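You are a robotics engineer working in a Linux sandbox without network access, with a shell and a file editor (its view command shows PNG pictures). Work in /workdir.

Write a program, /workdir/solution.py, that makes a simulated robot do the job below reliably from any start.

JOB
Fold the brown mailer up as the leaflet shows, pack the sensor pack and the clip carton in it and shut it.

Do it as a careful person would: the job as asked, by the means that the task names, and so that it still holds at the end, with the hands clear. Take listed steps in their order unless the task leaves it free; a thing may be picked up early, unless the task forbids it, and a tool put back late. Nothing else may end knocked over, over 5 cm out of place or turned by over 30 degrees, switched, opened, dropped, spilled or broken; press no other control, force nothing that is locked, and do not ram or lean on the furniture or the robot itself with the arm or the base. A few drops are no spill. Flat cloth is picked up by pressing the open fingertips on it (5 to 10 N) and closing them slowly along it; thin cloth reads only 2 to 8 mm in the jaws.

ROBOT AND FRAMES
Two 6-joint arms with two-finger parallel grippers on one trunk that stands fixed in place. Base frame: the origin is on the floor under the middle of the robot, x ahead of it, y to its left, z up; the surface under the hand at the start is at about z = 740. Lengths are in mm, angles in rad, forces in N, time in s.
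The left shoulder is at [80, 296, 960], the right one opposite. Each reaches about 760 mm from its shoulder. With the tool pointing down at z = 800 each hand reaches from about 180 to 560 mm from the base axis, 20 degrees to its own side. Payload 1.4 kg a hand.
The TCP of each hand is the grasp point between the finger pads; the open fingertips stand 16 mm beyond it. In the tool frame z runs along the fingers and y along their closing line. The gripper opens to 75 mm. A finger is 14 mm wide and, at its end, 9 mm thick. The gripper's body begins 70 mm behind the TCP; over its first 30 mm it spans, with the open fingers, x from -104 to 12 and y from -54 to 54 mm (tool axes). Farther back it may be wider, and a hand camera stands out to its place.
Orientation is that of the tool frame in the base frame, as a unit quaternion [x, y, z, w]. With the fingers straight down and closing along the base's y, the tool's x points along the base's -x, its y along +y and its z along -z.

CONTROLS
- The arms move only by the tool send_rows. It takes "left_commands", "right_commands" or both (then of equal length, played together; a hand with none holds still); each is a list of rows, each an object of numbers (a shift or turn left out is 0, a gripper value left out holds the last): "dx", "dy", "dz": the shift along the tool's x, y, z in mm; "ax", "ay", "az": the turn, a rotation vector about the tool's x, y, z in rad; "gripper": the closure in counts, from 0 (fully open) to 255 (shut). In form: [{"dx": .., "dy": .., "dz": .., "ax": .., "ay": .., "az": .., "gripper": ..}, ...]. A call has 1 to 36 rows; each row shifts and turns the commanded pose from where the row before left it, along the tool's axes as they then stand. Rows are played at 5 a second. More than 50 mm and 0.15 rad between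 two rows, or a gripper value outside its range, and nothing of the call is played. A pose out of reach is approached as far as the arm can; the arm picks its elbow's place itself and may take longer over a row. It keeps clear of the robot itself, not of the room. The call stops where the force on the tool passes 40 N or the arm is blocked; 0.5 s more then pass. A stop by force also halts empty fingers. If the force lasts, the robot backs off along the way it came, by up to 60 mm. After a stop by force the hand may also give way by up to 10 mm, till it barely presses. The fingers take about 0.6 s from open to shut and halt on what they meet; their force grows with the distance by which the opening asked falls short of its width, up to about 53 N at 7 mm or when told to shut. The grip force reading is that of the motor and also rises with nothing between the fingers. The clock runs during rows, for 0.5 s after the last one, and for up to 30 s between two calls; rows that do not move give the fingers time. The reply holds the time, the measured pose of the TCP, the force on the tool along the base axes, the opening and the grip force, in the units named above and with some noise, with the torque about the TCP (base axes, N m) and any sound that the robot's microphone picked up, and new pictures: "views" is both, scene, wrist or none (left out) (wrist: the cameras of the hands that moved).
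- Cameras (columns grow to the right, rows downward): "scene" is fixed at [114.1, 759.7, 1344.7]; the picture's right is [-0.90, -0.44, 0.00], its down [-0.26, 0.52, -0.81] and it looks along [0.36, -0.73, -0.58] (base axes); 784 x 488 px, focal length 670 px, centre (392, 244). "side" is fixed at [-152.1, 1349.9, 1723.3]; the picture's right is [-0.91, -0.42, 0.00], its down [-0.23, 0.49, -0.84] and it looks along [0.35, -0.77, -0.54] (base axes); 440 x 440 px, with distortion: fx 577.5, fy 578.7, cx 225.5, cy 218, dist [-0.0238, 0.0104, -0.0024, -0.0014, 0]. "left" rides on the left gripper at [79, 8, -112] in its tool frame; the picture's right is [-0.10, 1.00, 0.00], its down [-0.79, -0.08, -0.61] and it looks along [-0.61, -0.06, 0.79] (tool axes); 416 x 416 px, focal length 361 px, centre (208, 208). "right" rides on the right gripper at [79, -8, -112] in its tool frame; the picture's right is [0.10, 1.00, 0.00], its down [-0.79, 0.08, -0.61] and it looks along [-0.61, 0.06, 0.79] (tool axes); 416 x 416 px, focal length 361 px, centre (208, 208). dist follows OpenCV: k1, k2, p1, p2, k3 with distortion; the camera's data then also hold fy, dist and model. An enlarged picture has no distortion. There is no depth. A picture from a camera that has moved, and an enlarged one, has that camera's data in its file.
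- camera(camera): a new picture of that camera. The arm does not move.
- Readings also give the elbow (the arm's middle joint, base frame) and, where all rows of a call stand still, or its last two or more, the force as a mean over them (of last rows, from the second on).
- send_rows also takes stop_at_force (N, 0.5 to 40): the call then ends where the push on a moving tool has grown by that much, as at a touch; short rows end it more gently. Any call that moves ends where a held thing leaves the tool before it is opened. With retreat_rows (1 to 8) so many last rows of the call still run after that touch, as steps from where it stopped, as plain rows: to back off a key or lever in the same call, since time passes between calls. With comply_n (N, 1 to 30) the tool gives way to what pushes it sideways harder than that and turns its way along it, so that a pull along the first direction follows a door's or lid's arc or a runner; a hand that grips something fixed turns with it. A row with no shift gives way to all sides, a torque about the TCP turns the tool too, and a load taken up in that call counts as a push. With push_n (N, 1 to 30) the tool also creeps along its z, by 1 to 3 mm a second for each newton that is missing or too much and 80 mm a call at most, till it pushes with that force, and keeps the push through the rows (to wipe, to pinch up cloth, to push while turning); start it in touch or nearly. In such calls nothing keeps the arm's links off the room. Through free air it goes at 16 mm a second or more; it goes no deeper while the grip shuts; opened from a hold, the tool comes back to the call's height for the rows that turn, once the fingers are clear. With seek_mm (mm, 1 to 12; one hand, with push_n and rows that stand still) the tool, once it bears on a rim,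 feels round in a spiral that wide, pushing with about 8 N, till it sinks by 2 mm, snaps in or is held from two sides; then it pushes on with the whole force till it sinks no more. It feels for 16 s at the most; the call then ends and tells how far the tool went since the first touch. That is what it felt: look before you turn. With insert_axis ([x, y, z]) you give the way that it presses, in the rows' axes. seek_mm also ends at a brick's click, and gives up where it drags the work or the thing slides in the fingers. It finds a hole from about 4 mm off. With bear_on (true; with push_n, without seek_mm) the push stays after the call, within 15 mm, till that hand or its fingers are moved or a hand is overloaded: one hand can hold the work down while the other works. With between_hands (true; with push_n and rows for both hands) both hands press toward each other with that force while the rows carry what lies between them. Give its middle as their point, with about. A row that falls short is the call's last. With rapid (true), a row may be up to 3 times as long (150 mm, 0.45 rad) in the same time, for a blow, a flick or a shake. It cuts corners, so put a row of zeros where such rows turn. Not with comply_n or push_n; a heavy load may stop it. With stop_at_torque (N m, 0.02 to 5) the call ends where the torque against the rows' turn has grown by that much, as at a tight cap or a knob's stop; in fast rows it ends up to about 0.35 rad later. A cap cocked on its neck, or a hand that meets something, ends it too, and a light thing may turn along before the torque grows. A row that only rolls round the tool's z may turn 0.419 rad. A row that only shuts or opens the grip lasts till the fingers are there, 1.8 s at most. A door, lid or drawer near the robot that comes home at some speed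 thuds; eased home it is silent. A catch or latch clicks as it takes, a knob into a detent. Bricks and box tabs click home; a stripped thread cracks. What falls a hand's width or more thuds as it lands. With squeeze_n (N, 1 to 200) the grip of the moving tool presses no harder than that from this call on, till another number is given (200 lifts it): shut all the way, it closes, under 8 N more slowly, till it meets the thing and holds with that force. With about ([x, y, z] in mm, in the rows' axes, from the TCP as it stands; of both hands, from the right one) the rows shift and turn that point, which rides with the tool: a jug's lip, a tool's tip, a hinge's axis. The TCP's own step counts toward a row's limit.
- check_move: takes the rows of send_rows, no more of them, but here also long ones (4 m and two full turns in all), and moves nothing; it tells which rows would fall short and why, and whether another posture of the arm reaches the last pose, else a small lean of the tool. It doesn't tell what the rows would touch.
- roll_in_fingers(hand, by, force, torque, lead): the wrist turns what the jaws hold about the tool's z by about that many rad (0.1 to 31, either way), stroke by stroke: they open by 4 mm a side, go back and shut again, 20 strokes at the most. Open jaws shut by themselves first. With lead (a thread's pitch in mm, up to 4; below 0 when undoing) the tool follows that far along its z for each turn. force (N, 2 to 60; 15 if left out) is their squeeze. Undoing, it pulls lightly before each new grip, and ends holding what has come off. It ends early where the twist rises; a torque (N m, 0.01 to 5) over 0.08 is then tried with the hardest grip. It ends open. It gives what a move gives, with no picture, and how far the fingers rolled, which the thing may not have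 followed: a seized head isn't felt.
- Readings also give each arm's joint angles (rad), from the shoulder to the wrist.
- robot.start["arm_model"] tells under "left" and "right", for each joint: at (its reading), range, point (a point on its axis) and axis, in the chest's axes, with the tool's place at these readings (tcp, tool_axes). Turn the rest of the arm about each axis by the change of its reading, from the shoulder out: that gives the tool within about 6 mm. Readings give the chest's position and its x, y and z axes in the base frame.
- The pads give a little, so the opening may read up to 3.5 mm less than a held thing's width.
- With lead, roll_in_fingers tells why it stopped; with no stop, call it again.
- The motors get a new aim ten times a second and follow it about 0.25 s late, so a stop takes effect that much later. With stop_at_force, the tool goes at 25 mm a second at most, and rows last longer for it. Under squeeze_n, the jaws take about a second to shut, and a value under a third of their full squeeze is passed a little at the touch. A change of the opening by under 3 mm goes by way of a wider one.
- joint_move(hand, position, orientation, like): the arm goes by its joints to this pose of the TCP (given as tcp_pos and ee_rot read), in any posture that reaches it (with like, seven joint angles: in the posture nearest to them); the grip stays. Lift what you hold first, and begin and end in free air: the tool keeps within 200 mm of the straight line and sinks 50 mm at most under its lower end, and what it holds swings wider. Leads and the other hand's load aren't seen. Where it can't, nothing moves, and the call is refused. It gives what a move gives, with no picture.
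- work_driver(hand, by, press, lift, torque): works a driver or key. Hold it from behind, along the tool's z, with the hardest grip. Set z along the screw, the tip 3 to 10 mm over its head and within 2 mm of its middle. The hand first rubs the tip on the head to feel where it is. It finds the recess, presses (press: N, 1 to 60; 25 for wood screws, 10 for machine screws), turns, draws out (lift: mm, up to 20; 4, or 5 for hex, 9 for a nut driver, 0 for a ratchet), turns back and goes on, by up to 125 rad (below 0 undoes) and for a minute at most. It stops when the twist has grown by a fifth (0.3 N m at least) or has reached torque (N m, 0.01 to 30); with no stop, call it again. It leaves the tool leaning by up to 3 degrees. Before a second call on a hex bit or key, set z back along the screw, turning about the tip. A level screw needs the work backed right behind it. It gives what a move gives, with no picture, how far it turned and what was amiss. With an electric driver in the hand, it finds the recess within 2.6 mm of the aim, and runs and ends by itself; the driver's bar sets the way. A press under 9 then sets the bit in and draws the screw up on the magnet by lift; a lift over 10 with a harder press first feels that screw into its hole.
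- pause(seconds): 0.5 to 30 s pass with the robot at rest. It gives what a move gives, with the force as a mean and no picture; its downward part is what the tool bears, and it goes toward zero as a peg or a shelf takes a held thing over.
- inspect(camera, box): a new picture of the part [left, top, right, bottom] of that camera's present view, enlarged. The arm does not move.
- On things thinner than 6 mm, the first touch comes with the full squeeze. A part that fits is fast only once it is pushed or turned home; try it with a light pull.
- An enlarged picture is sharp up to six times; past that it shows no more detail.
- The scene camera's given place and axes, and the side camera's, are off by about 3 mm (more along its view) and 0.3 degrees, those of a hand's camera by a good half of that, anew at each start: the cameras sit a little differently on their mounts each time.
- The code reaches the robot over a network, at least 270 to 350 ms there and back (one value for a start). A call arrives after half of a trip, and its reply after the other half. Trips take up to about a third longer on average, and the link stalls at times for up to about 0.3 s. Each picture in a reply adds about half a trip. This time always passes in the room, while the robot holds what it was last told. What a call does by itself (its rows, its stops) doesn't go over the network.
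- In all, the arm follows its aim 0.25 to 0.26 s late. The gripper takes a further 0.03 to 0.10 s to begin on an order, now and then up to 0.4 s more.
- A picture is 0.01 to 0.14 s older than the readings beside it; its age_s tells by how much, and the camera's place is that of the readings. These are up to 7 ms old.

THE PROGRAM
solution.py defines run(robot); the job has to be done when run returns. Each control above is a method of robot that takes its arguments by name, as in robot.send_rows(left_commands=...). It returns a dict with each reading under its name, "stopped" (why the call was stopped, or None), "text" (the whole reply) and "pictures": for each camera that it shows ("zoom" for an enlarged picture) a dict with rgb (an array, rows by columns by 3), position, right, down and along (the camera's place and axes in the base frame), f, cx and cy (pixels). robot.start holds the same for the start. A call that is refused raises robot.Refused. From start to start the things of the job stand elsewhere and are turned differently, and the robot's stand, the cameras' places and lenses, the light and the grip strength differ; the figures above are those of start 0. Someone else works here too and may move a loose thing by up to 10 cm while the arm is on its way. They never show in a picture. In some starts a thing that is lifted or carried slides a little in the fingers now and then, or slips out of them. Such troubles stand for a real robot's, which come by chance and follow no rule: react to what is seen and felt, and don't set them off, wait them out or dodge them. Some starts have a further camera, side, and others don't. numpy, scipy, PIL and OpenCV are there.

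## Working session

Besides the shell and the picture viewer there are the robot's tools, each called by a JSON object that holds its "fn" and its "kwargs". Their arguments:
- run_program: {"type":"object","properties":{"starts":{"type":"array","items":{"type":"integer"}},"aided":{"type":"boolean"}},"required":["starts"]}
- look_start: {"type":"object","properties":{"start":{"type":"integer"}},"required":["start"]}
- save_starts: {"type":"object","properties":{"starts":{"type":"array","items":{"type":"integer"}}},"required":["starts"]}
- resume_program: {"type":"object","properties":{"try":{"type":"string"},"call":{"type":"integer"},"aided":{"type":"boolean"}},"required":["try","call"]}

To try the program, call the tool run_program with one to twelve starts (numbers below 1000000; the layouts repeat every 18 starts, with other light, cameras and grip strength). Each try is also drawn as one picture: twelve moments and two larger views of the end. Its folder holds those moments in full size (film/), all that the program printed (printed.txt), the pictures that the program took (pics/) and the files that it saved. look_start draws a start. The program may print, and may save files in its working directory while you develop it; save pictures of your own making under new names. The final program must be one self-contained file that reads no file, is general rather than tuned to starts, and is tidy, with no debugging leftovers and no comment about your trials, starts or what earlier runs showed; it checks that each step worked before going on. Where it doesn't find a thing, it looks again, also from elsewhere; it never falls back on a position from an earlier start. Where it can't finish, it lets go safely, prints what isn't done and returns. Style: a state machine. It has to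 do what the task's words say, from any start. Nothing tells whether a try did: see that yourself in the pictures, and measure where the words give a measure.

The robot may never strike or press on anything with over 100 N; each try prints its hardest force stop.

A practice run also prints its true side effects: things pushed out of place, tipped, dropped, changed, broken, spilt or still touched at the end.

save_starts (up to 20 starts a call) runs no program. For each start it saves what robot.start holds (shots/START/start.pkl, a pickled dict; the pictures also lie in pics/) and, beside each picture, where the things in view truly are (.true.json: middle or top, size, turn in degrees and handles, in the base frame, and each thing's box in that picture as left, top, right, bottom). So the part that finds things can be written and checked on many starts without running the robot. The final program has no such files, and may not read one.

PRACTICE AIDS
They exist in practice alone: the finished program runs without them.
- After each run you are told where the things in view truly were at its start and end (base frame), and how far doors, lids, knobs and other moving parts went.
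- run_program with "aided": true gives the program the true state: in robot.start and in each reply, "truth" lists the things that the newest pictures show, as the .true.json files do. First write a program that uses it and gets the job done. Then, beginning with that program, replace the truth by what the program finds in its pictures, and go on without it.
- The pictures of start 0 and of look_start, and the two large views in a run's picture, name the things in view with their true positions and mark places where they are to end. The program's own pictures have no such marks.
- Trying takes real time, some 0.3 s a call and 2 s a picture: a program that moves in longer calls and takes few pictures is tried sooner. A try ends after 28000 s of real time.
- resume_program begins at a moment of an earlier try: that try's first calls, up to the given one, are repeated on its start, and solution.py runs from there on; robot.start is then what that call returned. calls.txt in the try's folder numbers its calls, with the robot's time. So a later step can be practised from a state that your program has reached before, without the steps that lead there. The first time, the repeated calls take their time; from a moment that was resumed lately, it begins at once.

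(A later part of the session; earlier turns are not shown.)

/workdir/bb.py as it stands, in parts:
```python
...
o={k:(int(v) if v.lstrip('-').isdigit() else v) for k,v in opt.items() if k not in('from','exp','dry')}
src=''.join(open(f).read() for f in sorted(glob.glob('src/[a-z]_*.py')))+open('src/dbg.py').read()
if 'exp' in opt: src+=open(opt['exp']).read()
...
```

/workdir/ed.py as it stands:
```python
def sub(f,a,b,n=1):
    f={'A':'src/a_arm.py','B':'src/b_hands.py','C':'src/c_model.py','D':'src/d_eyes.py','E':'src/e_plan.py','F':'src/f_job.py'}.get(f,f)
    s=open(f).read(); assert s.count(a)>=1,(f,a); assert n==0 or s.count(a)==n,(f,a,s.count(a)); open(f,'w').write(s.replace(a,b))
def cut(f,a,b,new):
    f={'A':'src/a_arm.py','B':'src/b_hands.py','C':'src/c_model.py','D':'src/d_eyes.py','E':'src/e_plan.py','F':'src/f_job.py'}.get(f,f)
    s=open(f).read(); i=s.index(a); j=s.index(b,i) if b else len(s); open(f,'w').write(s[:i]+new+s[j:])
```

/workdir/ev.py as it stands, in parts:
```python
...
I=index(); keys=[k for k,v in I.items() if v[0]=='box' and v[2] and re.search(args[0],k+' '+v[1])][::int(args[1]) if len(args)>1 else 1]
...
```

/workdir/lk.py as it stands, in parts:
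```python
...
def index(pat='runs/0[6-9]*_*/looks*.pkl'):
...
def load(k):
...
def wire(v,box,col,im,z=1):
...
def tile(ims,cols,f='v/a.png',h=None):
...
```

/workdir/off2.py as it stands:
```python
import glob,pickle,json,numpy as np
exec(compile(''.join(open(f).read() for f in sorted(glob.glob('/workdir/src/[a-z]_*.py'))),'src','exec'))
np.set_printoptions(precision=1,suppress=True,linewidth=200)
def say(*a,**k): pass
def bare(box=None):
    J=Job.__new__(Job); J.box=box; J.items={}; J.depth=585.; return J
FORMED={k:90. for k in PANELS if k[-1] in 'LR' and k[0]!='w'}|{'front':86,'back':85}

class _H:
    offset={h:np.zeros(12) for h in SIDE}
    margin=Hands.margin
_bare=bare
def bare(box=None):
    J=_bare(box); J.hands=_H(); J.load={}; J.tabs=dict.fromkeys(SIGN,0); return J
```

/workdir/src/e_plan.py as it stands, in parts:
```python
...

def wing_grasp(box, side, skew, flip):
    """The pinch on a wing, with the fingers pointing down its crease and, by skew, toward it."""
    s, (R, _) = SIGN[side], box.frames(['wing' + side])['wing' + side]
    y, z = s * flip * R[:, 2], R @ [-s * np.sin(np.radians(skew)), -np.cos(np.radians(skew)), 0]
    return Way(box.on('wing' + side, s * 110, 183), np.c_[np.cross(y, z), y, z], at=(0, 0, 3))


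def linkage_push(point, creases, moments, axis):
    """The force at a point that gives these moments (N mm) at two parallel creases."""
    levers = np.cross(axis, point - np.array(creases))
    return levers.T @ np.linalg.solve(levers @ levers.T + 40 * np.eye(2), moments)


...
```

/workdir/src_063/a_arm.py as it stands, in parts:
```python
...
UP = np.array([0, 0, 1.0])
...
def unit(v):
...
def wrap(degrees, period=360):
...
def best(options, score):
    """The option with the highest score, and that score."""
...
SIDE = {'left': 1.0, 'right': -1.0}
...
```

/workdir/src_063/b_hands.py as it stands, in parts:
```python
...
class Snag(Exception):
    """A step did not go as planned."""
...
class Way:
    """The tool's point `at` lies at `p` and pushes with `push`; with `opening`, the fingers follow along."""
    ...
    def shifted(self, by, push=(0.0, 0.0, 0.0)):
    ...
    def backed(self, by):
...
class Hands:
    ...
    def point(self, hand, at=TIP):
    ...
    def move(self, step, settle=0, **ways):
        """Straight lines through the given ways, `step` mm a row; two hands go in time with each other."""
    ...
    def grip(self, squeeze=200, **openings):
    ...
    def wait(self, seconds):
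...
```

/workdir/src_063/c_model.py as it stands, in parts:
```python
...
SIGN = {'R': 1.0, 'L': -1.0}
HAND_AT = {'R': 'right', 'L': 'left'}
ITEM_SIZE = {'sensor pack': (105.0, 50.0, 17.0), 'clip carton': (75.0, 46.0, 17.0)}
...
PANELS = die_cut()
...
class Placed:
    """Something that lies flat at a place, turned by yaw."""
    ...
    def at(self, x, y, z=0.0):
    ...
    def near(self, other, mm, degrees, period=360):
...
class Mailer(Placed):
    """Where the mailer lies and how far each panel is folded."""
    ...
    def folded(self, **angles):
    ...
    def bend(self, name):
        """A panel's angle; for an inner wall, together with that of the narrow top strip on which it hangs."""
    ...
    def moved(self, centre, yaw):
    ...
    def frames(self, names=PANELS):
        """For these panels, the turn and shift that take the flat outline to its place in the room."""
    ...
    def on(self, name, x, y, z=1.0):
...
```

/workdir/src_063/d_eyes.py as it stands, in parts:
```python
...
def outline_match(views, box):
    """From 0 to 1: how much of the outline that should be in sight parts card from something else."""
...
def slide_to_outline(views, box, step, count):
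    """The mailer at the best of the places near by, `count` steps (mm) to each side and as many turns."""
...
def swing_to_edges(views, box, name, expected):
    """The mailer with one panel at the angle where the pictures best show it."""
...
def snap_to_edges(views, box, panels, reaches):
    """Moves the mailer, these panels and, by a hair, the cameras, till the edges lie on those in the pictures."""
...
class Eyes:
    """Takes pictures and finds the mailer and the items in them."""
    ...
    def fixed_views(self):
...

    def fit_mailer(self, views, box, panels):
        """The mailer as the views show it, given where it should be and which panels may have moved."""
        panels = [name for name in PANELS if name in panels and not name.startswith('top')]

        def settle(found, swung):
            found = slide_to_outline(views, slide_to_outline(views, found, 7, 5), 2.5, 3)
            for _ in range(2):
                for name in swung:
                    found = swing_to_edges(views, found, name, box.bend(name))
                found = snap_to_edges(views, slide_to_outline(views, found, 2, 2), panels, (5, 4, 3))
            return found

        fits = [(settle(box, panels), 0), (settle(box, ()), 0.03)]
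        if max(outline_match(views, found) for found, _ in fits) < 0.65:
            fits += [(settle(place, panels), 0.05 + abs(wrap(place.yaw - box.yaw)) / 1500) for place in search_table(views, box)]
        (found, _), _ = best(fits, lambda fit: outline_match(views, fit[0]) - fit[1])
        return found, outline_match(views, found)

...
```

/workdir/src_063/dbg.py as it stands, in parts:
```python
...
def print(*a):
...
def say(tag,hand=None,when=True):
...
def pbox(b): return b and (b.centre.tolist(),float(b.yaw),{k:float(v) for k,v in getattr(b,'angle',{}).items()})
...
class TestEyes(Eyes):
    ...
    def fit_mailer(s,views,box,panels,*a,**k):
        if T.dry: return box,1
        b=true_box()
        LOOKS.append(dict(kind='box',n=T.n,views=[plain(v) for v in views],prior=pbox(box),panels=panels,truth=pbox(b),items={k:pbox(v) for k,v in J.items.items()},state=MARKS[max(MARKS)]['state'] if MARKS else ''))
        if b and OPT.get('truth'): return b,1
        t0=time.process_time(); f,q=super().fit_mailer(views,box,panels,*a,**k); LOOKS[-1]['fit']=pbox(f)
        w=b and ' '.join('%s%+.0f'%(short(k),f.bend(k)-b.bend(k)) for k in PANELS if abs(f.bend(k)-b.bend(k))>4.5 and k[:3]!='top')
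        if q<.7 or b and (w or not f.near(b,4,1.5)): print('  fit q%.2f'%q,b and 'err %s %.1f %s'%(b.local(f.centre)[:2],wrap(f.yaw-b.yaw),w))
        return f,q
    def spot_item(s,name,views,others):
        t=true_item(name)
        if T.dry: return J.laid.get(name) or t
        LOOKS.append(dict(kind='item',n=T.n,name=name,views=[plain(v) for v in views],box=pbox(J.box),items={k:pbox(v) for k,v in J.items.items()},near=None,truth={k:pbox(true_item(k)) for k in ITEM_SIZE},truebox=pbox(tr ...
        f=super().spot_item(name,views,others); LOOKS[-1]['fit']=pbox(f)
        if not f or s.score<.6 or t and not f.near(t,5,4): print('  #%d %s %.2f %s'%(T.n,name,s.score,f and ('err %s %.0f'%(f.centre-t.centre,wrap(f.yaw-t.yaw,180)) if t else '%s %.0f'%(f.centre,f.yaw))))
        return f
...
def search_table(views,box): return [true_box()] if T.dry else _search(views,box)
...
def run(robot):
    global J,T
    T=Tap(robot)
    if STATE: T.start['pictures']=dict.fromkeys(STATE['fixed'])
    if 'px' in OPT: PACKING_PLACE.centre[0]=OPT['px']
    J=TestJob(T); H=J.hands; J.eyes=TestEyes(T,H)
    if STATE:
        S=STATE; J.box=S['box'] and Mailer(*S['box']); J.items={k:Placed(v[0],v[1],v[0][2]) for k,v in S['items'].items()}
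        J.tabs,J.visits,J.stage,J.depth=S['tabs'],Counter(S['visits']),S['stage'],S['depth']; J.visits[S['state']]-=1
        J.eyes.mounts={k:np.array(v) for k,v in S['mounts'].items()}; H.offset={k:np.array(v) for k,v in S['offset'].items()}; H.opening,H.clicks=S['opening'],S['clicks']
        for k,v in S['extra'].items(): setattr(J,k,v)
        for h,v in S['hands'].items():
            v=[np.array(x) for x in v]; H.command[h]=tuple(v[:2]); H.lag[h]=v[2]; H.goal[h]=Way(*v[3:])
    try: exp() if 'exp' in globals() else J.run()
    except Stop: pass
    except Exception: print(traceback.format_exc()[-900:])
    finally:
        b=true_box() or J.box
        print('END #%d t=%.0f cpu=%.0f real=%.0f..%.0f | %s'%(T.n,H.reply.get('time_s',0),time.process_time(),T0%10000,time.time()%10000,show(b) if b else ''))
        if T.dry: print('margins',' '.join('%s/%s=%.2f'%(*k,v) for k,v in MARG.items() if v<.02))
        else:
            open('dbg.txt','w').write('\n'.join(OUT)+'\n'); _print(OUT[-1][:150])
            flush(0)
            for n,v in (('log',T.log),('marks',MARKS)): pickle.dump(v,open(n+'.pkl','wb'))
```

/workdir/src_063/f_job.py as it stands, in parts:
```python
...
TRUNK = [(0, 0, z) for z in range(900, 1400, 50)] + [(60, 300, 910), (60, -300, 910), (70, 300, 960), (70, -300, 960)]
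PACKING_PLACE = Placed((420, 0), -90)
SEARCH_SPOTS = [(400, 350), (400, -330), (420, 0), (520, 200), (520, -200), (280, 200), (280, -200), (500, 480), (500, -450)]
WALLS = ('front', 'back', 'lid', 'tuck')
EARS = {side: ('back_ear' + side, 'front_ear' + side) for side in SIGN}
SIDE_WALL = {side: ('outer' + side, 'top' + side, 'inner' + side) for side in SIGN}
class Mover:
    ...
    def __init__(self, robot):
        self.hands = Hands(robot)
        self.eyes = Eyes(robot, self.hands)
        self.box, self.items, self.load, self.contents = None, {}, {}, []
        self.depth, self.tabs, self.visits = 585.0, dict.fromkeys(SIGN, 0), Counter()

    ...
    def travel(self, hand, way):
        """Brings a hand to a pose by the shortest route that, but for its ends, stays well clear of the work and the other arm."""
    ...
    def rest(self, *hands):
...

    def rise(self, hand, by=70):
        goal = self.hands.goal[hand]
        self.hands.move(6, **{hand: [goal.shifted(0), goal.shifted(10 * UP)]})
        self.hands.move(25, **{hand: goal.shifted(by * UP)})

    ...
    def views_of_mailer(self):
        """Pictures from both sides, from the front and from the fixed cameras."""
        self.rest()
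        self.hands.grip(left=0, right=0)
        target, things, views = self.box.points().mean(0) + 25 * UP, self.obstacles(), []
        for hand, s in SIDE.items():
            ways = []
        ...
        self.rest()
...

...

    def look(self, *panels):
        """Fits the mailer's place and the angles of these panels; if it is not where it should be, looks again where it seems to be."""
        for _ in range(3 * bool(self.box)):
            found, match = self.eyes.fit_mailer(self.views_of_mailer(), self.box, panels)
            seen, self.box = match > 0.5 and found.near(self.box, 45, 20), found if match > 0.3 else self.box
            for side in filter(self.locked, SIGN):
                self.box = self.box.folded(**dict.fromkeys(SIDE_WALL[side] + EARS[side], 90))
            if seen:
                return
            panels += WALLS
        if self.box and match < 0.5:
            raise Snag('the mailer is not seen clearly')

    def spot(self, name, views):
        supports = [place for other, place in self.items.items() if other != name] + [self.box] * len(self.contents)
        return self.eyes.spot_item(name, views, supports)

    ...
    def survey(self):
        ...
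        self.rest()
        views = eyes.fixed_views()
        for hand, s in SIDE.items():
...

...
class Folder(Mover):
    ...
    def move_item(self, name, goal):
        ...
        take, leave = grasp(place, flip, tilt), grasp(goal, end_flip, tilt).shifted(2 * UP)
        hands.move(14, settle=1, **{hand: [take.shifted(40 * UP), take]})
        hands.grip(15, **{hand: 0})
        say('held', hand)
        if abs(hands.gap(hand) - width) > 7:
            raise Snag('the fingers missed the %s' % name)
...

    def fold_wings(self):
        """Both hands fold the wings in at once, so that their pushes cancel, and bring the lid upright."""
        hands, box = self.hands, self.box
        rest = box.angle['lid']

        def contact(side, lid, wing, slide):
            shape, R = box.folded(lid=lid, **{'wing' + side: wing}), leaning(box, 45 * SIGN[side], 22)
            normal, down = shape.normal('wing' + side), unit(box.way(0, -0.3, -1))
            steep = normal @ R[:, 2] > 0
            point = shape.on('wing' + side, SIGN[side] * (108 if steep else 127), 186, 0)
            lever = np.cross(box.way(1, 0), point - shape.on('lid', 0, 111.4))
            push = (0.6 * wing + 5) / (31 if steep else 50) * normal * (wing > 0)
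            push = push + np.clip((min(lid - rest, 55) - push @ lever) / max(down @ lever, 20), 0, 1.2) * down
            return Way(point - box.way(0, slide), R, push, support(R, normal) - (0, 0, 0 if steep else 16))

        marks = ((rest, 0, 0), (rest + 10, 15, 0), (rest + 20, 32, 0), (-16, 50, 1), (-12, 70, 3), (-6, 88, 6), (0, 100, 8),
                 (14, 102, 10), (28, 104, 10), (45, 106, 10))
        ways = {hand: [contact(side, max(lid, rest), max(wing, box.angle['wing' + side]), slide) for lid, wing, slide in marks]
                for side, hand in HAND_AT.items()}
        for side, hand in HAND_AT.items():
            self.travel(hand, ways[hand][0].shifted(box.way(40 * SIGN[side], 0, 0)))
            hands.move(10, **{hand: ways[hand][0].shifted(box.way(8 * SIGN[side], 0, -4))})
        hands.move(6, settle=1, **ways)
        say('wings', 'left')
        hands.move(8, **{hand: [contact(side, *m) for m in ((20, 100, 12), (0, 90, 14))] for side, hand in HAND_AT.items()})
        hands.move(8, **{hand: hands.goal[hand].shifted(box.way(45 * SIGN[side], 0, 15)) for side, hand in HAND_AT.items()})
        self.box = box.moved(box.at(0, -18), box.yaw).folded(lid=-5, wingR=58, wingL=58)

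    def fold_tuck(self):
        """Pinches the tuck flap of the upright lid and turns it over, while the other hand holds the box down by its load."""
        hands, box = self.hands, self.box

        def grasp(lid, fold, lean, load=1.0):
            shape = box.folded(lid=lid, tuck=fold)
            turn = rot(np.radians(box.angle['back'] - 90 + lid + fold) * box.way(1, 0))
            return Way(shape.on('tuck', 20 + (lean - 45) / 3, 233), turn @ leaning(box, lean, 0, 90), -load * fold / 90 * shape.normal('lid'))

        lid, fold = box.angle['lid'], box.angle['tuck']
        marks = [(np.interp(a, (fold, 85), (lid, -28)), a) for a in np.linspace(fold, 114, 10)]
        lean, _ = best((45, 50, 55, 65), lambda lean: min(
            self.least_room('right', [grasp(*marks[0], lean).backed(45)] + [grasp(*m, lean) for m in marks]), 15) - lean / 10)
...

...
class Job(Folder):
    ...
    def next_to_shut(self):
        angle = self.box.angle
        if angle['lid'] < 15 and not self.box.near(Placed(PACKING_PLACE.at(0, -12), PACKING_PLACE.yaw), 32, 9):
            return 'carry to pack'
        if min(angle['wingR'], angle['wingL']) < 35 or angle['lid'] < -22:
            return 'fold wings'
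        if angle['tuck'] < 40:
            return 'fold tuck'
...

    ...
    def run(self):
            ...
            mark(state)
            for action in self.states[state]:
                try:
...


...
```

```bash
cd /workdir && export OMP_NUM_THREADS=1 OPENBLAS_NUM_THREADS=1 && cp -r src src_063b && cat > e1.py <<'E'
from ed import *
cut('F','    def fold_wings(self):','    def fold_tuck(self):','''    def fold_wings(self):
        """Each hand pinches a wing; together they bend the lid upright, and then each in turn folds its wing far over."""
        hands, box = self.hands, self.box
        lid, slide = box.angle['lid'], SHUTTING_PLACE.centre - box.centre

        def grasps(lid, right, left, u=1.0):
            shape = box.moved(box.centre + u * slide, box.yaw + u * wrap(SHUTTING_PLACE.yaw - box.yaw)).folded(lid=lid, wingR=right, wingL=left)
            return {hand: wing_grasp(shape, side).shifted(0, -0.6 * u * UP) for side, hand in HAND_AT.items()}

        def through(*marks):
            steps = [grasps(*m) for a, b in zip(marks, marks[1:]) for m in np.linspace(a, b, int(np.abs(np.subtract(a, b)).max() / 12) + 2)[1:]]
            hands.move(7, settle=1, **{hand: [step[hand] for step in steps] for hand in SIDE})

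        wings = np.array([box.angle['wingR'], box.angle['wingL']])
        held = np.clip(wings, np.interp(lid, (-45, 0), (42, 0)), np.interp(lid, (0, 40), (50, 5)))
        first = {hand: replace(way, p=grasps(lid, *(wings + held) / 2, 0)[hand].p) for hand, way in grasps(lid, *held, 0).items()}
        hands.grip(left=68, right=68)
        for hand, way in first.items():
            self.travel(hand, way.backed(55))
        hands.move(10, settle=1, **first)
        hands.grip(30, left=0, right=0)
        say('pinched', 'left')
        upright, aside = (0, 25, 25, 1), (-15, 28, 28, 1)
        through((lid, *held, 0), upright)
        if abs(lid) > 14:
            bent = (42, 0, 0, 1) if lid < 0 else (-42, 42, 42, 1)
            through(upright, bent)
            say('bent', 'left')
            hands.wait(2)
            through(bent, upright)
        for over in ((-15, 115, 28, 1), (-15, 28, 115, 1)):
            through(aside, over)
            say('over', 'right')
            hands.wait(3)
            through(over, aside)
        through(aside, (-3, 52, 52, 1))
        self.box = box.moved(SHUTTING_PLACE.centre, SHUTTING_PLACE.yaw).folded(lid=-3, wingR=60, wingL=60)
        hands.grip(left=40, right=40)
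        hands.move(12, **{hand: hands.goal[hand].backed(50) for hand in SIDE})

''')
sub('F',"PACKING_PLACE = Placed((420, 0), -90)","PACKING_PLACE, SHUTTING_PLACE = Placed((420, 0), -90), Placed((396, 0), -90)")
sub('F',"""        if angle['lid'] < 15 and not self.box.near(Placed(PACKING_PLACE.at(0, -12), PACKING_PLACE.yaw), 32, 9):
            return 'carry to pack'
        if min(angle['wingR'], angle['wingL']) < 35 or angle['lid'] < -22:
            return 'fold wings'
""","""        if angle['lid'] < 15 and not self.box.near(SHUTTING_PLACE, 55, 12):
            return 'carry to pack'
        if min(angle['wingR'], angle['wingL']) < 46 or angle['lid'] < -22 or angle['lid'] < 15 and not self.box.near(SHUTTING_PLACE, 24, 8):
            return 'fold wings'
""")
cut('E','def wing_grasp(','def linkage_push','''def wing_grasp(box, side):
    """The pinch on a wing, with the fingers pointing toward its crease and a little down along it."""
    s, (R, _) = SIGN[side], box.frames(['wing' + side])['wing' + side]
    y, z = s * R[:, 2], R @ unit([-s, -0.53, 0])
    return Way(box.on('wing' + side, s * 110, 183), np.c_[np.cross(y, z), y, z], at=(0, 0, 3))


''')
sub('F','''    def rise(self, hand, by=70):''','''    def stand_by(self):
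        """Both hands at rest, their fingers shut."""
        self.rest()
        if max(map(self.hands.gap, SIDE)) > 4:
            self.hands.grip(left=0, right=0)

    def rise(self, hand, by=70):''')
sub('F','''        self.rest()
        self.hands.grip(left=0, right=0)
        target,''','''        self.stand_by()
        target,''')
sub('F','''        hands.grip(left=0, right=0)
        self.rest()
        views = eyes.fixed_views()''','''        views = eyes.fixed_views()''')
sub('F',"for action in self.states[state]:","for action in (self.stand_by, *self.states[state]):")
sub('F','''        hands.move(14, settle=1, **{hand: [take.shifted(40 * UP), take]})
''','''        hands.move(14, settle=1, **{hand: [take.shifted(40 * UP), take]})
        if hands.point(hand, take.at)[2] > take.p[2] + 6:
            raise Snag('the fingers came down on the %s' % name)
''')
E
python3 e1.py && cat dry2.py | head -60; python3 bb.py from=63_39@605 stop='fold tuck' alloff=1 dry=39
```

```text
"""dry2.py START [RUNDIR CALL]: plays solution.py on a mock (the fit returns the prior); reports reach and arm gap."""
import sys,pickle,json,glob,io,contextlib,os
import numpy as np
from scipy.spatial.transform import Rotation
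G={'__name__':'dataclasses'}; exec(compile(open('solution.py').read(),'solution.py','exec'),G)
s=int(sys.argv[1]); st=pickle.load(open(f'shots/{s%18}/start.pkl','rb')); th={}
for f in glob.glob(f'shots/{s%18}/pics/*.true.json'):
    for t in json.load(open(f))['things']: th[t['name']]=t
st['truth']=list(th.values())
if len(sys.argv)>2:
    for e in pickle.load(open(sys.argv[2]+'/log.pkl','rb')):
        if isinstance(e,bytes): e=pickle.loads(e)
        if e.get('n',0)>int(sys.argv[3]): break
        if 'left_tcp_pos' in e: st.update(e)
    st['truth']=[]
st['text']=''; st['stopped']=None
class M:
    start=st; cur=dict(st); dry=1; n=0; Refused=KeyError
    def send_rows(s,**k):
        s.cur=dict(s.cur); s.cur['pictures']=st['pictures']; tr={}; s.n+=1; s.cur['truth']=[]; s.cur['text']=''
        for h in ('left','right'):
            p=np.array(s.cur[h+'_tcp_pos']); R=Rotation.from_quat(s.cur[h+'_ee_rot']).as_matrix(); worst=(9,); tr[h]=[(p,R)]
            for r in k.get(h+'_commands',[]):
                p=p+R@[r.get(a,0) for a in('dx','dy','dz')]; R=R@G['rot']([r.get(a,0) for a in('ax','ay','az')])
                if 'gripper' in r:
                    g=75*(1-r['gripper']/255)
                    if k.get('squeeze_n')==15: g=48
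                    if k.get('squeeze_n')==8: s.cur['text']='click click'
                    s.cur[h+'_finger_gap']=g
                tr[h].append((p,R)); q,m=G['ik'](h,p,R)
                if m<worst[0]: worst=(round(m,2),p.round(),np.degrees(q).round())
                C,r=G['arm_balls'](h,p,R); b=(np.hypot(np.maximum(C[:,0]-160,0),np.maximum(C[:,2]-860,0))-r).min()
                if b<5: worst=(-1,'body',round(b),p.round())
            if worst[0]<.02: print('!!path',s.n,h,*worst)
            s.cur[h+'_tcp_pos']=p; s.cur[h+'_ee_rot']=Rotation.from_matrix(R).as_quat()
        g=min(G['ball_gap'](*[G['arm_balls'](h,*tr[h][min(i,len(tr[h])-1)]) for h in tr]) for i in range(max(map(len,tr.values()))))
        if g<10: print('!!gap',s.n,round(g),s.cur['left_tcp_pos'].round(),s.cur['right_tcp_pos'].round())
        return s.cur
    def inspect(s,camera,box=None): s.n+=1; return {'pictures':{**st['pictures'],'zoom':st['pictures']['scene']}}
    def camera(s,camera): return s.inspect(camera)
    def pause(s,**k): s.n+=1; return s.cur
b=io.StringIO()
with contextlib.redirect_stdout(b): G['run'](M())
open('v/dry%d.txt'%s,'w').write(b.getvalue())
out=[]; last=''
for l in b.getvalue().split('\n'):
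    if l[:1]=='@': last=l.split(' t=')[0]
    elif l.strip() and (l[:3] not in('  #','  >') or 'tight' in l or 'holder' in l):
        out+=[last]*bool(last)+[l]; last=''
print('== dry',s); print('\n'.join(out)[:int(os.environ.get('N',1500))])
== dry 39
@640 FOLD TUCK
END #640 t=1672 cpu=1 real=893..894 | 424,-5,-89 f=88 b=91 lid=-41
margins 
runs/063_start39 fold wings
```

{"fn": "resume_program", "kwargs": {"try": "runs/063_start39", "call": 605, "aided": true}}

```text
start 39: the program ran to its end; ended at 1850 s after 59 calls; force stops 2, the hardest at 40 N; side effects: none; picture: runs/064_start39/film.png
truly, at the start (base frame, mm): brown mailer middle [380.0, -37.0, 741.0], turned -27.0 degrees; sensor pack middle [286.0, 257.0, 748.0], turned -133.0 degrees; brown mailer inside top [381.0, -33.0, 742.0], turned -27.0 degrees; clip carton middle [476.0, -292.0, 748.0], turned -150.0 degrees; brown mailer left back ear middle [321.0, 84.0, 741.0], turned to 0.0 degrees (shut 90.0, open 0.0); brown mailer right front ear middle [438.0, -157.0, 741.0], turned to -0.0 degrees (shut 90.0, open 0.0); brown mailer left lid wing middle [367.0, 155.0, 741.0], turned to 0.0 degrees (shut 90.0, open 0.0); brown mailer front wall middle [342.0, -110.0, 741.0], turned to 0.0 degrees (shut 90.0, open 0.0); brown mailer left outer wall middle [277.0, 16.0, 741.0], turned to -0.0 degrees (shut 90.0, open 0.0); brown mailer left wall top middle [249.0, 30.0, 741.0], turned to 0.0 degrees (shut 90.0, open 0.0); brown mailer left inner wall middle [222.0, 44.0, 741.0], turned to 0.0 degrees (shut 90.0, open 0.0); brown mailer back wall middle [417.0, 37.0, 741.0], turned to -0.0 degrees (shut 90.0, open 0.0); brown mailer lid middle [454.0, 109.0, 741.0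], turned to -0.0 degrees (shut 90.0, open 0.0); brown mailer right outer wall middle [482.0, -89.0, 741.0], turned to -0.0 degrees (shut 90.0, open 0.0); brown mailer right wall top middle [510.0, -103.0, 741.0], turned to 0.0 degrees (shut 90.0, open 0.0); brown mailer left front ear middle [248.0, -60.0, 741.0], turned to -0.0 degrees (shut 90.0, open 0.0)
truly, at the end (base frame, mm): brown mailer middle [376.0, -16.0, 742.0], turned -6.0 degrees; sensor pack middle [434.0, -23.0, 751.0], turned 84.0 degrees; brown mailer inside top [377.0, -12.0, 743.0], turned -6.0 degrees; clip carton middle [412.0, -398.0, 748.0], turned -177.0 degrees; brown mailer tuck flap middle [398.0, 175.0, 847.0], turned to 31.9 degrees (shut 90.0, open 0.0); brown mailer left lid wing middle [292.0, 122.0, 812.0], turned to -1.2 degrees (shut 90.0, open 0.0); brown mailer lid middle [391.0, 110.0, 811.0], turned to -47.6 degrees (shut 90.0, open 0.0); brown mailer front wall middle [370.0, -73.0, 770.0], turned to 83.6 degrees (shut 90.0, open 0.0); brown mailer left front ear middle [264.0, -61.0, 770.0], turned to -0.7 degrees (shut 90.0, open 0.0); brown mailer left back ear middle [279.0, 65.0, 765.0], turned to -14.0 degrees (shut 90.0, open 0.0); brown mailer right lid wing middle [489.0, 100.0, 810.0], turned to -0.8 degrees (shut 90.0, open 0.0); brown mailer back wall middle [384.0, 49.0, 768.0], turned to 65.9 degrees (shut 90.0, open 0.0); brown mailer right front ear middle [476.0, -78.0, 769.0], turned to 15.7 degrees (shut 90.0, open 0.0); brown mailer left outer wall middle [262.0, -4.0, 742.0], turned to -0.1 degrees (shut 90.0, open 0.0); brown mailer left wall top middle [231.0, 0.0, 743.0], turned to 0.0 degrees (shut 90.0, open 0.0); brown mailer right back ear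 middle [474.0, 18.0, 775.0], turned to 65.2 degrees (shut 90.0, open 0.0)
truly, parts that move: brown mailer left back ear turns from 90 (shut) to 0 (open) degrees: 0 at the start, -42.6 to 0.4 on the way, -14 at the end; brown mailer right front ear turns from 90 (shut) to 0 (open) degrees: -0 at the start, -10.9 to 34.1 on the way, 15.7 at the end; brown mailer left lid wing turns from 90 (shut) to 0 (open) degrees: 0 at the start, -2.2 to 0.4 on the way, -1.2 at the end; brown mailer front wall turns from 90 (shut) to 0 (open) degrees: 0 at the start, -34.1 to 146.3 on the way, 83.6 at the end; brown mailer left outer wall turns from 90 (shut) to 0 (open) degrees: -0 at the start, -3 to 1 on the way, -0.1 at the end; brown mailer left wall top turns from 90 (shut) to 0 (open) degrees: 0 at the start, -0.1 to 0 on the way, 0 at the end; brown mailer left inner wall turns from 90 (shut) to 0 (open) degrees: 0 at the start, 0 to 0 on the way, 0 at the end; brown mailer back wall turns from 90 (shut) to 0 (open) degrees: -0 at the start, -0 to 153.5 on the way, 65.9 at the end
END #664 t=1849 cpu=19 real=959..2253 | 375,-20,-6 f=84 b=66 lid=-48 tuck=32 feR=16 beR=65 beL=-14
```

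```bash
cd /workdir && cat ev.py lk.py; ls runs | tail -3
```

```text
"""ev.py PATTERN [every] [k=v]: fits stored box looks, prints the bad ones and stats"""
exec(open('/workdir/lk.py').read())
import re,collections,multiprocessing as mp
cv2.setNumThreads(1)
args=[a for a in sys.argv[1:] if '=' not in a]
for a in sys.argv[1:]:
    if '=' in a: exec(a)
I=index(); keys=[k for k,v in I.items() if v[0]=='box' and v[2] and re.search(args[0],k+' '+v[1])][::int(args[1]) if len(args)>1 else 1]
sh=lambda k:k.replace('front','f').replace('back','b').replace('_ear','e').replace('outer','o').replace('inner','i').replace('wing','w')
def one(k):
    l=load(k); s=I[k][1]; ears=EARS['R']+EARS['L']
    if k[:2] in('60','61','62'):
        if s=='lean lid back': l['prior']=l['prior'].folded(back=83,lid=-43,back_earR=-19,back_earL=-19)
        l['panels']=WALLS+ears+SIDE_WALL['R']+SIDE_WALL['L'] if s[-2:] in(' R',' L') else WALLS+('back_earR','back_earL') if s in('fold back wall','lean lid back','fold front wall','carry to pack') else WALLS+('wingR','wingL') if s in('fold wings','fold tuck','lower lid') else WALLS if s[:4] in('pack','tuck','pres') else l['panels']
    t0=time.process_time(); f,_=Eyes.fit_mailer(Eyes.__new__(Eyes),l['views'],l['prior'],l['panels']); dt=time.process_time()-t0; b=l['truth']
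    return k,dt,b.local(f.centre)[:2],wrap(f.yaw-b.yaw),{n:(l['prior'].bend(n),f.bend(n),b.bend(n)) for n in l['panels'] if n[:3]!='top' and not ('ear' in n and b.bend('inner'+n[-1])>170)},outline_match(l['views'],f),outline_match(l['views'],b)
if __name__=='__main__':
    with mp.Pool(2) as p: R=p.map(one,keys,1)
    E=collections.defaultdict(list); bad=[]
    for k,dt,d,y,A,q,qt in R:
        for n,(p,f,t) in A.items(): E[sh(n).rstrip('LR')].append(f-t)
        w=' '.join('%s %.0f>%.0f/%.0f'%(sh(n),*v) for n,v in A.items() if abs(v[1]-v[2])>globals().get('TOL',5))
        if w or np.abs(d).max()>6 or abs(y)>2: bad.append('%s %s: %s %.1f q%.2f/%.2f %s'%(k,I[k][1],d.round(),y,q,qt,w))
    print(len(R),'looks %.1fs'%np.mean([r[1] for r in R]),'bad',len(bad),'q',np.percentile([r[5] for r in R],[0,5,50]).round(2).tolist(),'pos',np.percentile([np.linalg.norm(r[2]) for r in R],[50,90]),' '.join('%s %.1f/%.1f'%(n,np.median(v),np.percentile(np.abs(v),90)) for n,v in E.items()))
    print('\n'.join(bad[:globals().get('N',25)]))
"""offline looks: index(), load(key), draw(views,boxes)"""
exec(open('/workdir/off2.py').read())
import os,sys,time
def index(pat='runs/0[6-9]*_*/looks*.pkl'):
    I=pickle.load(open('v/L/index.pkl','rb')) if os.path.exists('v/L/index.pkl') else {}
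    done=I.setdefault('files',set())
    for f in sorted(glob.glob(pat)):
        if f in done: continue
        done.add(f); r=f.split('/')[1].replace('start','').lstrip('0')
        for i,l in enumerate(pickle.load(open(f,'rb'))):
            if l['kind']=='cal': continue
            k='%s@%d'%(r,l['n'])+('' if l['kind']=='box' else l['name'][0]); pickle.dump(l,open('v/L/%s.pkl'%k,'wb'))
            I[k]=(l['kind'],l.get('state') or l.get('name'),bool(l.get('truth')))
    pickle.dump(I,open('v/L/index.pkl','wb')); I=dict(I); del I['files']; return I
def mkview(d):
    v=View.__new__(View); v.name,v.f,v.centre,v.pose,v.given,v.opening,v.q=(d[k] for k in('name','f','centre','pose','given','opening','q'))
    v.rgb=cv2.imdecode(np.frombuffer(d['png'],np.uint8),1); v.nudge=np.zeros(6); v.prepare()
    for h in set(SIDE)-{v.name}:
        w=Way(np.array([300,340*SIDE[h],930.]),DOWN); v.hide(*arm_balls(h,w.tcp(),w.R))
    return v
def load(k):
    l=pickle.load(open('v/L/%s.pkl'%k,'rb')); l['views']=[mkview(d) for d in l['views']]
    for n in ('prior','box','truebox')+('truth',)*(l['kind']=='box'):
        if l.get(n): l[n]=Mailer(*l[n])
    P=lambda v:v and Placed(v[0],v[1],v[0][2])
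    l['items']={k:P(v) for k,v in l['items'].items()}
    if l['kind']=='item': l['near']=P(l['near']); l['truth']={k:P(v) for k,v in l['truth'].items()}
    return l
def wire(v,box,col,im,z=1):
    for name,(R,t) in box.frames().items():
        c=v.project(t+np.insert(PANELS[name][3],2,1,1)@R.T); cv2.polylines(im,[np.round(16*(z*c-.5)).astype(np.int32)],True,col,1,cv2.LINE_AA,4)
def tile(ims,cols,f='v/a.png',h=None):
    h=h or ims[0].shape[0]; ims=[cv2.resize(i,(round(i.shape[1]*h/i.shape[0]),h),interpolation=cv2.INTER_AREA) for i in ims]
    rows=[np.hstack(ims[i:i+cols]) for i in range(0,len(ims),cols)]; w=max(r.shape[1] for r in rows)
    cv2.imwrite(f,np.vstack([np.pad(r,((0,0),(0,w-r.shape[1]),(0,0))) for r in rows])[...,::-1])
063_start46
063_start47
064_start39
```

```bash
cd /workdir && export OMP_NUM_THREADS=1 OPENBLAS_NUM_THREADS=1 && cat > e1.py <<'E'
from ed import *
cut('D','    def fit_mailer(self','    def spot_item','''    def fit_mailer(self, views, box, panels, before):
        """The mailer as the views show it, given where it should be, which panels may have moved, and how it was seen before."""
        panels = [name for name in PANELS if name in panels and not name.startswith('top')]

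        def settle(guess, swung):
            found = slide_to_outline(views, slide_to_outline(views, guess, 7, 5), 2.5, 3)
            for _ in range(2):
                for name in swung:
                    found = swing_to_edges(views, found, name, guess.bend(name))
                found = snap_to_edges(views, slide_to_outline(views, found, 2, 2), panels, (5, 4, 3))
            return found

        fits = [(settle(box, panels), 0), (settle(box, ()), 0.03)]
        for shape in (before, box):
            if max(outline_match(views, found) for found, _ in fits) < 0.65:
                fits += [(settle(guess, panels), 0.04 + abs(wrap(guess.yaw - shape.yaw)) / 1500) for guess in [shape] + search_table(views, shape)]
        (found, _), _ = best(fits, lambda fit: outline_match(views, fit[0]) - fit[1])
        return found, outline_match(views, found)

''')
cut('F','    def look(self, *panels):','    def spot(self','''    def look(self, *panels):
        """Fits the mailer's place and the angles of these panels; if it is not where it should be, looks again where it seems to be."""
        for _ in range(3 * bool(self.box)):
            found, match = self.eyes.fit_mailer(self.views_of_mailer(), self.box, panels, self.last_seen)
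            expected, self.box = found.near(self.box, 45, 20), found if match > 0.3 else self.box
            for side in filter(self.locked, SIGN):
                self.box = self.box.folded(**dict.fromkeys(SIDE_WALL[side] + EARS[side], 90))
            if match > 0.5:
                self.last_seen = self.box
                if expected:
                    return
            panels += WALLS
        if self.box and match < 0.5:
            raise Snag('the mailer is not seen clearly')

''')
sub('F',"self.box, self.items, self.load, self.contents = None, {}, {}, []","self.box, self.last_seen, self.items, self.load, self.contents = None, None, {}, {}, []")
sub('F',"        self.box = box\n        for name in ITEM_SIZE:","        self.box = self.last_seen = box\n        for name in ITEM_SIZE:")
sub('src/dbg.py',"J.box=S['box'] and Mailer(*S['box']);","J.box=J.last_seen=S['box'] and Mailer(*S['box']);")
sub('src/dbg.py',"prior=pbox(box),panels=panels,","prior=pbox(box),before=pbox(J.last_seen),panels=panels,")
sub('lk.py',"for n in ('prior','box','truebox')","for n in ('prior','before','box','truebox')")
sub('ev.py',"    t0=time.process_time(); f,_=Eyes.fit_mailer(Eyes.__new__(Eyes),l['views'],l['prior'],l['panels'])","""    if not l.get('before'):
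        r,n=k.split('@'); ks=[(int(j.split('@')[1]),j) for j,v in I.items() if v[0]=='box' and v[2] and j.startswith(r+'@') and int(j.split('@')[1])<int(n)-12]
        l['before']=Mailer(*pickle.load(open('v/L/%s.pkl'%max(ks)[1],'rb'))['truth']) if ks else l['prior']
    t0=time.process_time(); f,_=Eyes.fit_mailer(Eyes.__new__(Eyes),l['views'],l['prior'],l['panels'],l['before'])""")
E
python3 e1.py && rm -rf runs/064_start39/looks* && time python3 ev.py '63_(38|42|44|46|47|39)@.* fold wings' TOL=7.5 N=30
```

```text
46 looks 3.8s bad 3 q [0.18, 0.78, 0.83] pos [1.  1.2] f 0.2/0.9 b 0.2/0.5 lid -0.2/0.8 tuck 0.0/1.1 w 0.6/1.1
63_38@593 fold wings: [ -1. 108.] -179.9 q0.30/0.78 lid -5>39/-38
63_39@686 fold wings: [0. 1.] 0.5 q0.83/0.85 lid -5>-5/6 wL 58>17/36
63_42@593 fold wings: [-1. 85.] 0.1 q0.18/0.82 lid -5>-9/-40 tuck -0>-8/1 wR 58>59/-1 wL 58>59/-1
real	1m32.159s
user	2m58.958s
sys	0m1.386s
```

```bash
cd /workdir && export OMP_NUM_THREADS=1 OPENBLAS_NUM_THREADS=1 && cat > t1.py <<'E'
exec(open('/workdir/lk.py').read())
I=index(); ims=[]
for k in ('63_38@593','63_42@593'):
    l=load(k); r,n=k.split('@'); ks=[(int(j.split('@')[1]),j) for j,v in I.items() if v[0]=='box' and v[2] and j.startswith(r+'@') and int(j.split('@')[1])<int(n)-12]
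    bf=Mailer(*pickle.load(open('v/L/%s.pkl'%max(ks)[1],'rb'))['truth']); t=l['truth']
    print(k,max(ks),'before',bf.centre,round(bf.yaw),round(bf.angle['lid']),'truth',t.centre,round(t.yaw),{a:round(v) for a,v in t.angle.items() if a in WALLS or 'wing' in a})
    for p in search_table(l['views'],bf): print('  ',p.centre,p.yaw,round(outline_match(l['views'],p),2))
    print(len(l['views']),[v.name for v in l['views']])
    for v in l['views'][:5]:
        im=v.rgb.copy(); wire(v,t,(0,255,0),im); ims.append(im)
tile(ims,5,h=260)
E
python3 t1.py
```

```text
63_38@593 (567, '63_38@567') before [420.4  -5.1 740. ] -92 -42 truth [358.4 -81.1 740. ] -74 {'front': 87, 'back': 91, 'lid': -38, 'tuck': 1, 'wingR': 0, 'wingL': 1}
   [480. -36. 740.] 64.0 0.06
   [486. -30. 740.] 140.0 0.05
   [492. -36. 740.] 104.0 0.06
6 ['left', 'left', 'right', 'right', 'scene', 'side']
63_42@593 (567, '63_42@567') before [426.2  -8.9 740. ] -90 -41 truth [365.2 -82.9 740. ] -74 {'front': 88, 'back': 91, 'lid': -40, 'tuck': 1, 'wingR': -1, 'wingL': -1}
   [462. -54. 740.] 128.0 0.04
   [480. -66. 740.] 64.0 0.05
   [468. -42. 740.] 160.0 0.08
6 ['left', 'left', 'right', 'right', 'scene', 'side']
```

View /workdir/v/a.png

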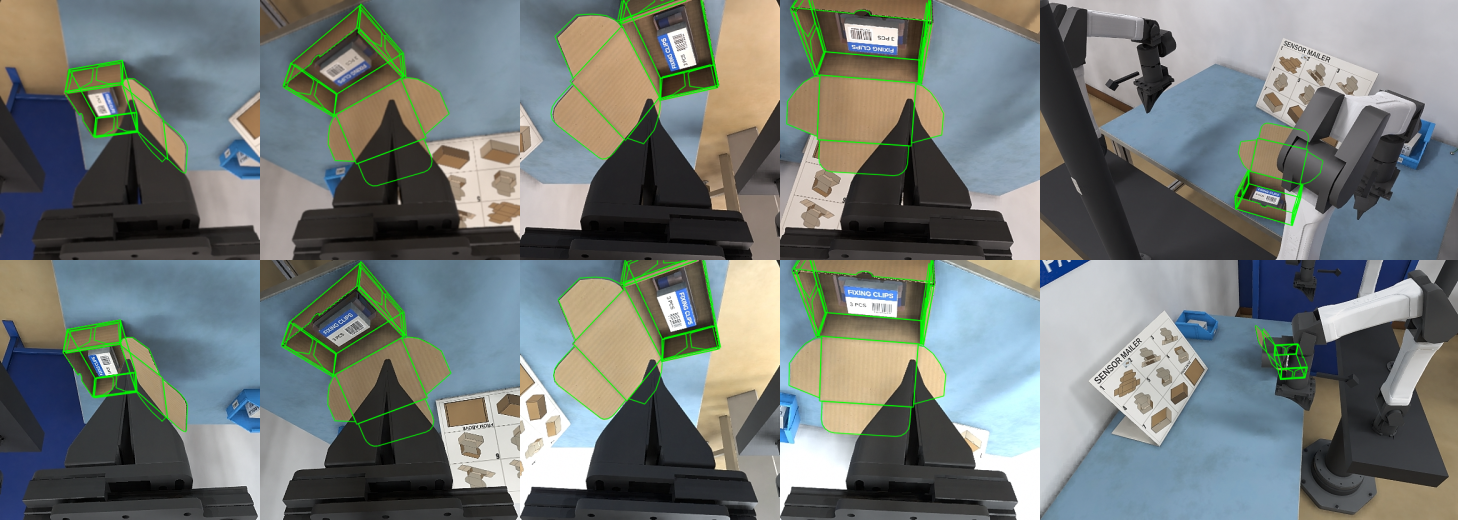

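```bash
cd /workdir && export OMP_NUM_THREADS=1 OPENBLAS_NUM_THREADS=1 && python3 bb.py tmax=3200 tries=4 dry=43,48,52
```

```text
== dry 43
@431 ROLL SIDE R
  #440 ear holder 30  
@498 ROLL SIDE L
  #507 ear holder 30  
@635 FOLD TUCK
  #635 holder 11  
@717 PRESS LID
END #735 t=0 cpu=21 real=2464..2485 | 340,151,-169 
margins 
== dry 48
@130 PRY FRONT WALL
  #130 holder -21  
@431 ROLL SIDE R
  #440 ear holder 30  
@498 ROLL SIDE L
  #507 ear holder 30  
@635 FOLD TUCK
  #635 holder 11  
@717 PRESS LID
END #735 t=0 cpu=20 real=2485..2505 | 343,117,-140 
margins 
== dry 52
@130 PRY FRONT WALL
  #130 holder -8  
  #130 holder -18  
@157 RAISE FRONT WALL
  #157 holder -18  
@431 ROLL SIDE R
  #440 ear holder 30  
@498 ROLL SIDE L
  #507 ear holder 30  
@635 FOLD TUCK
  #635 holder 11  
@717 PRESS LID
END #735 t=0 cpu=22 real=2505..2527 | 325,67,-59 
margins 
```

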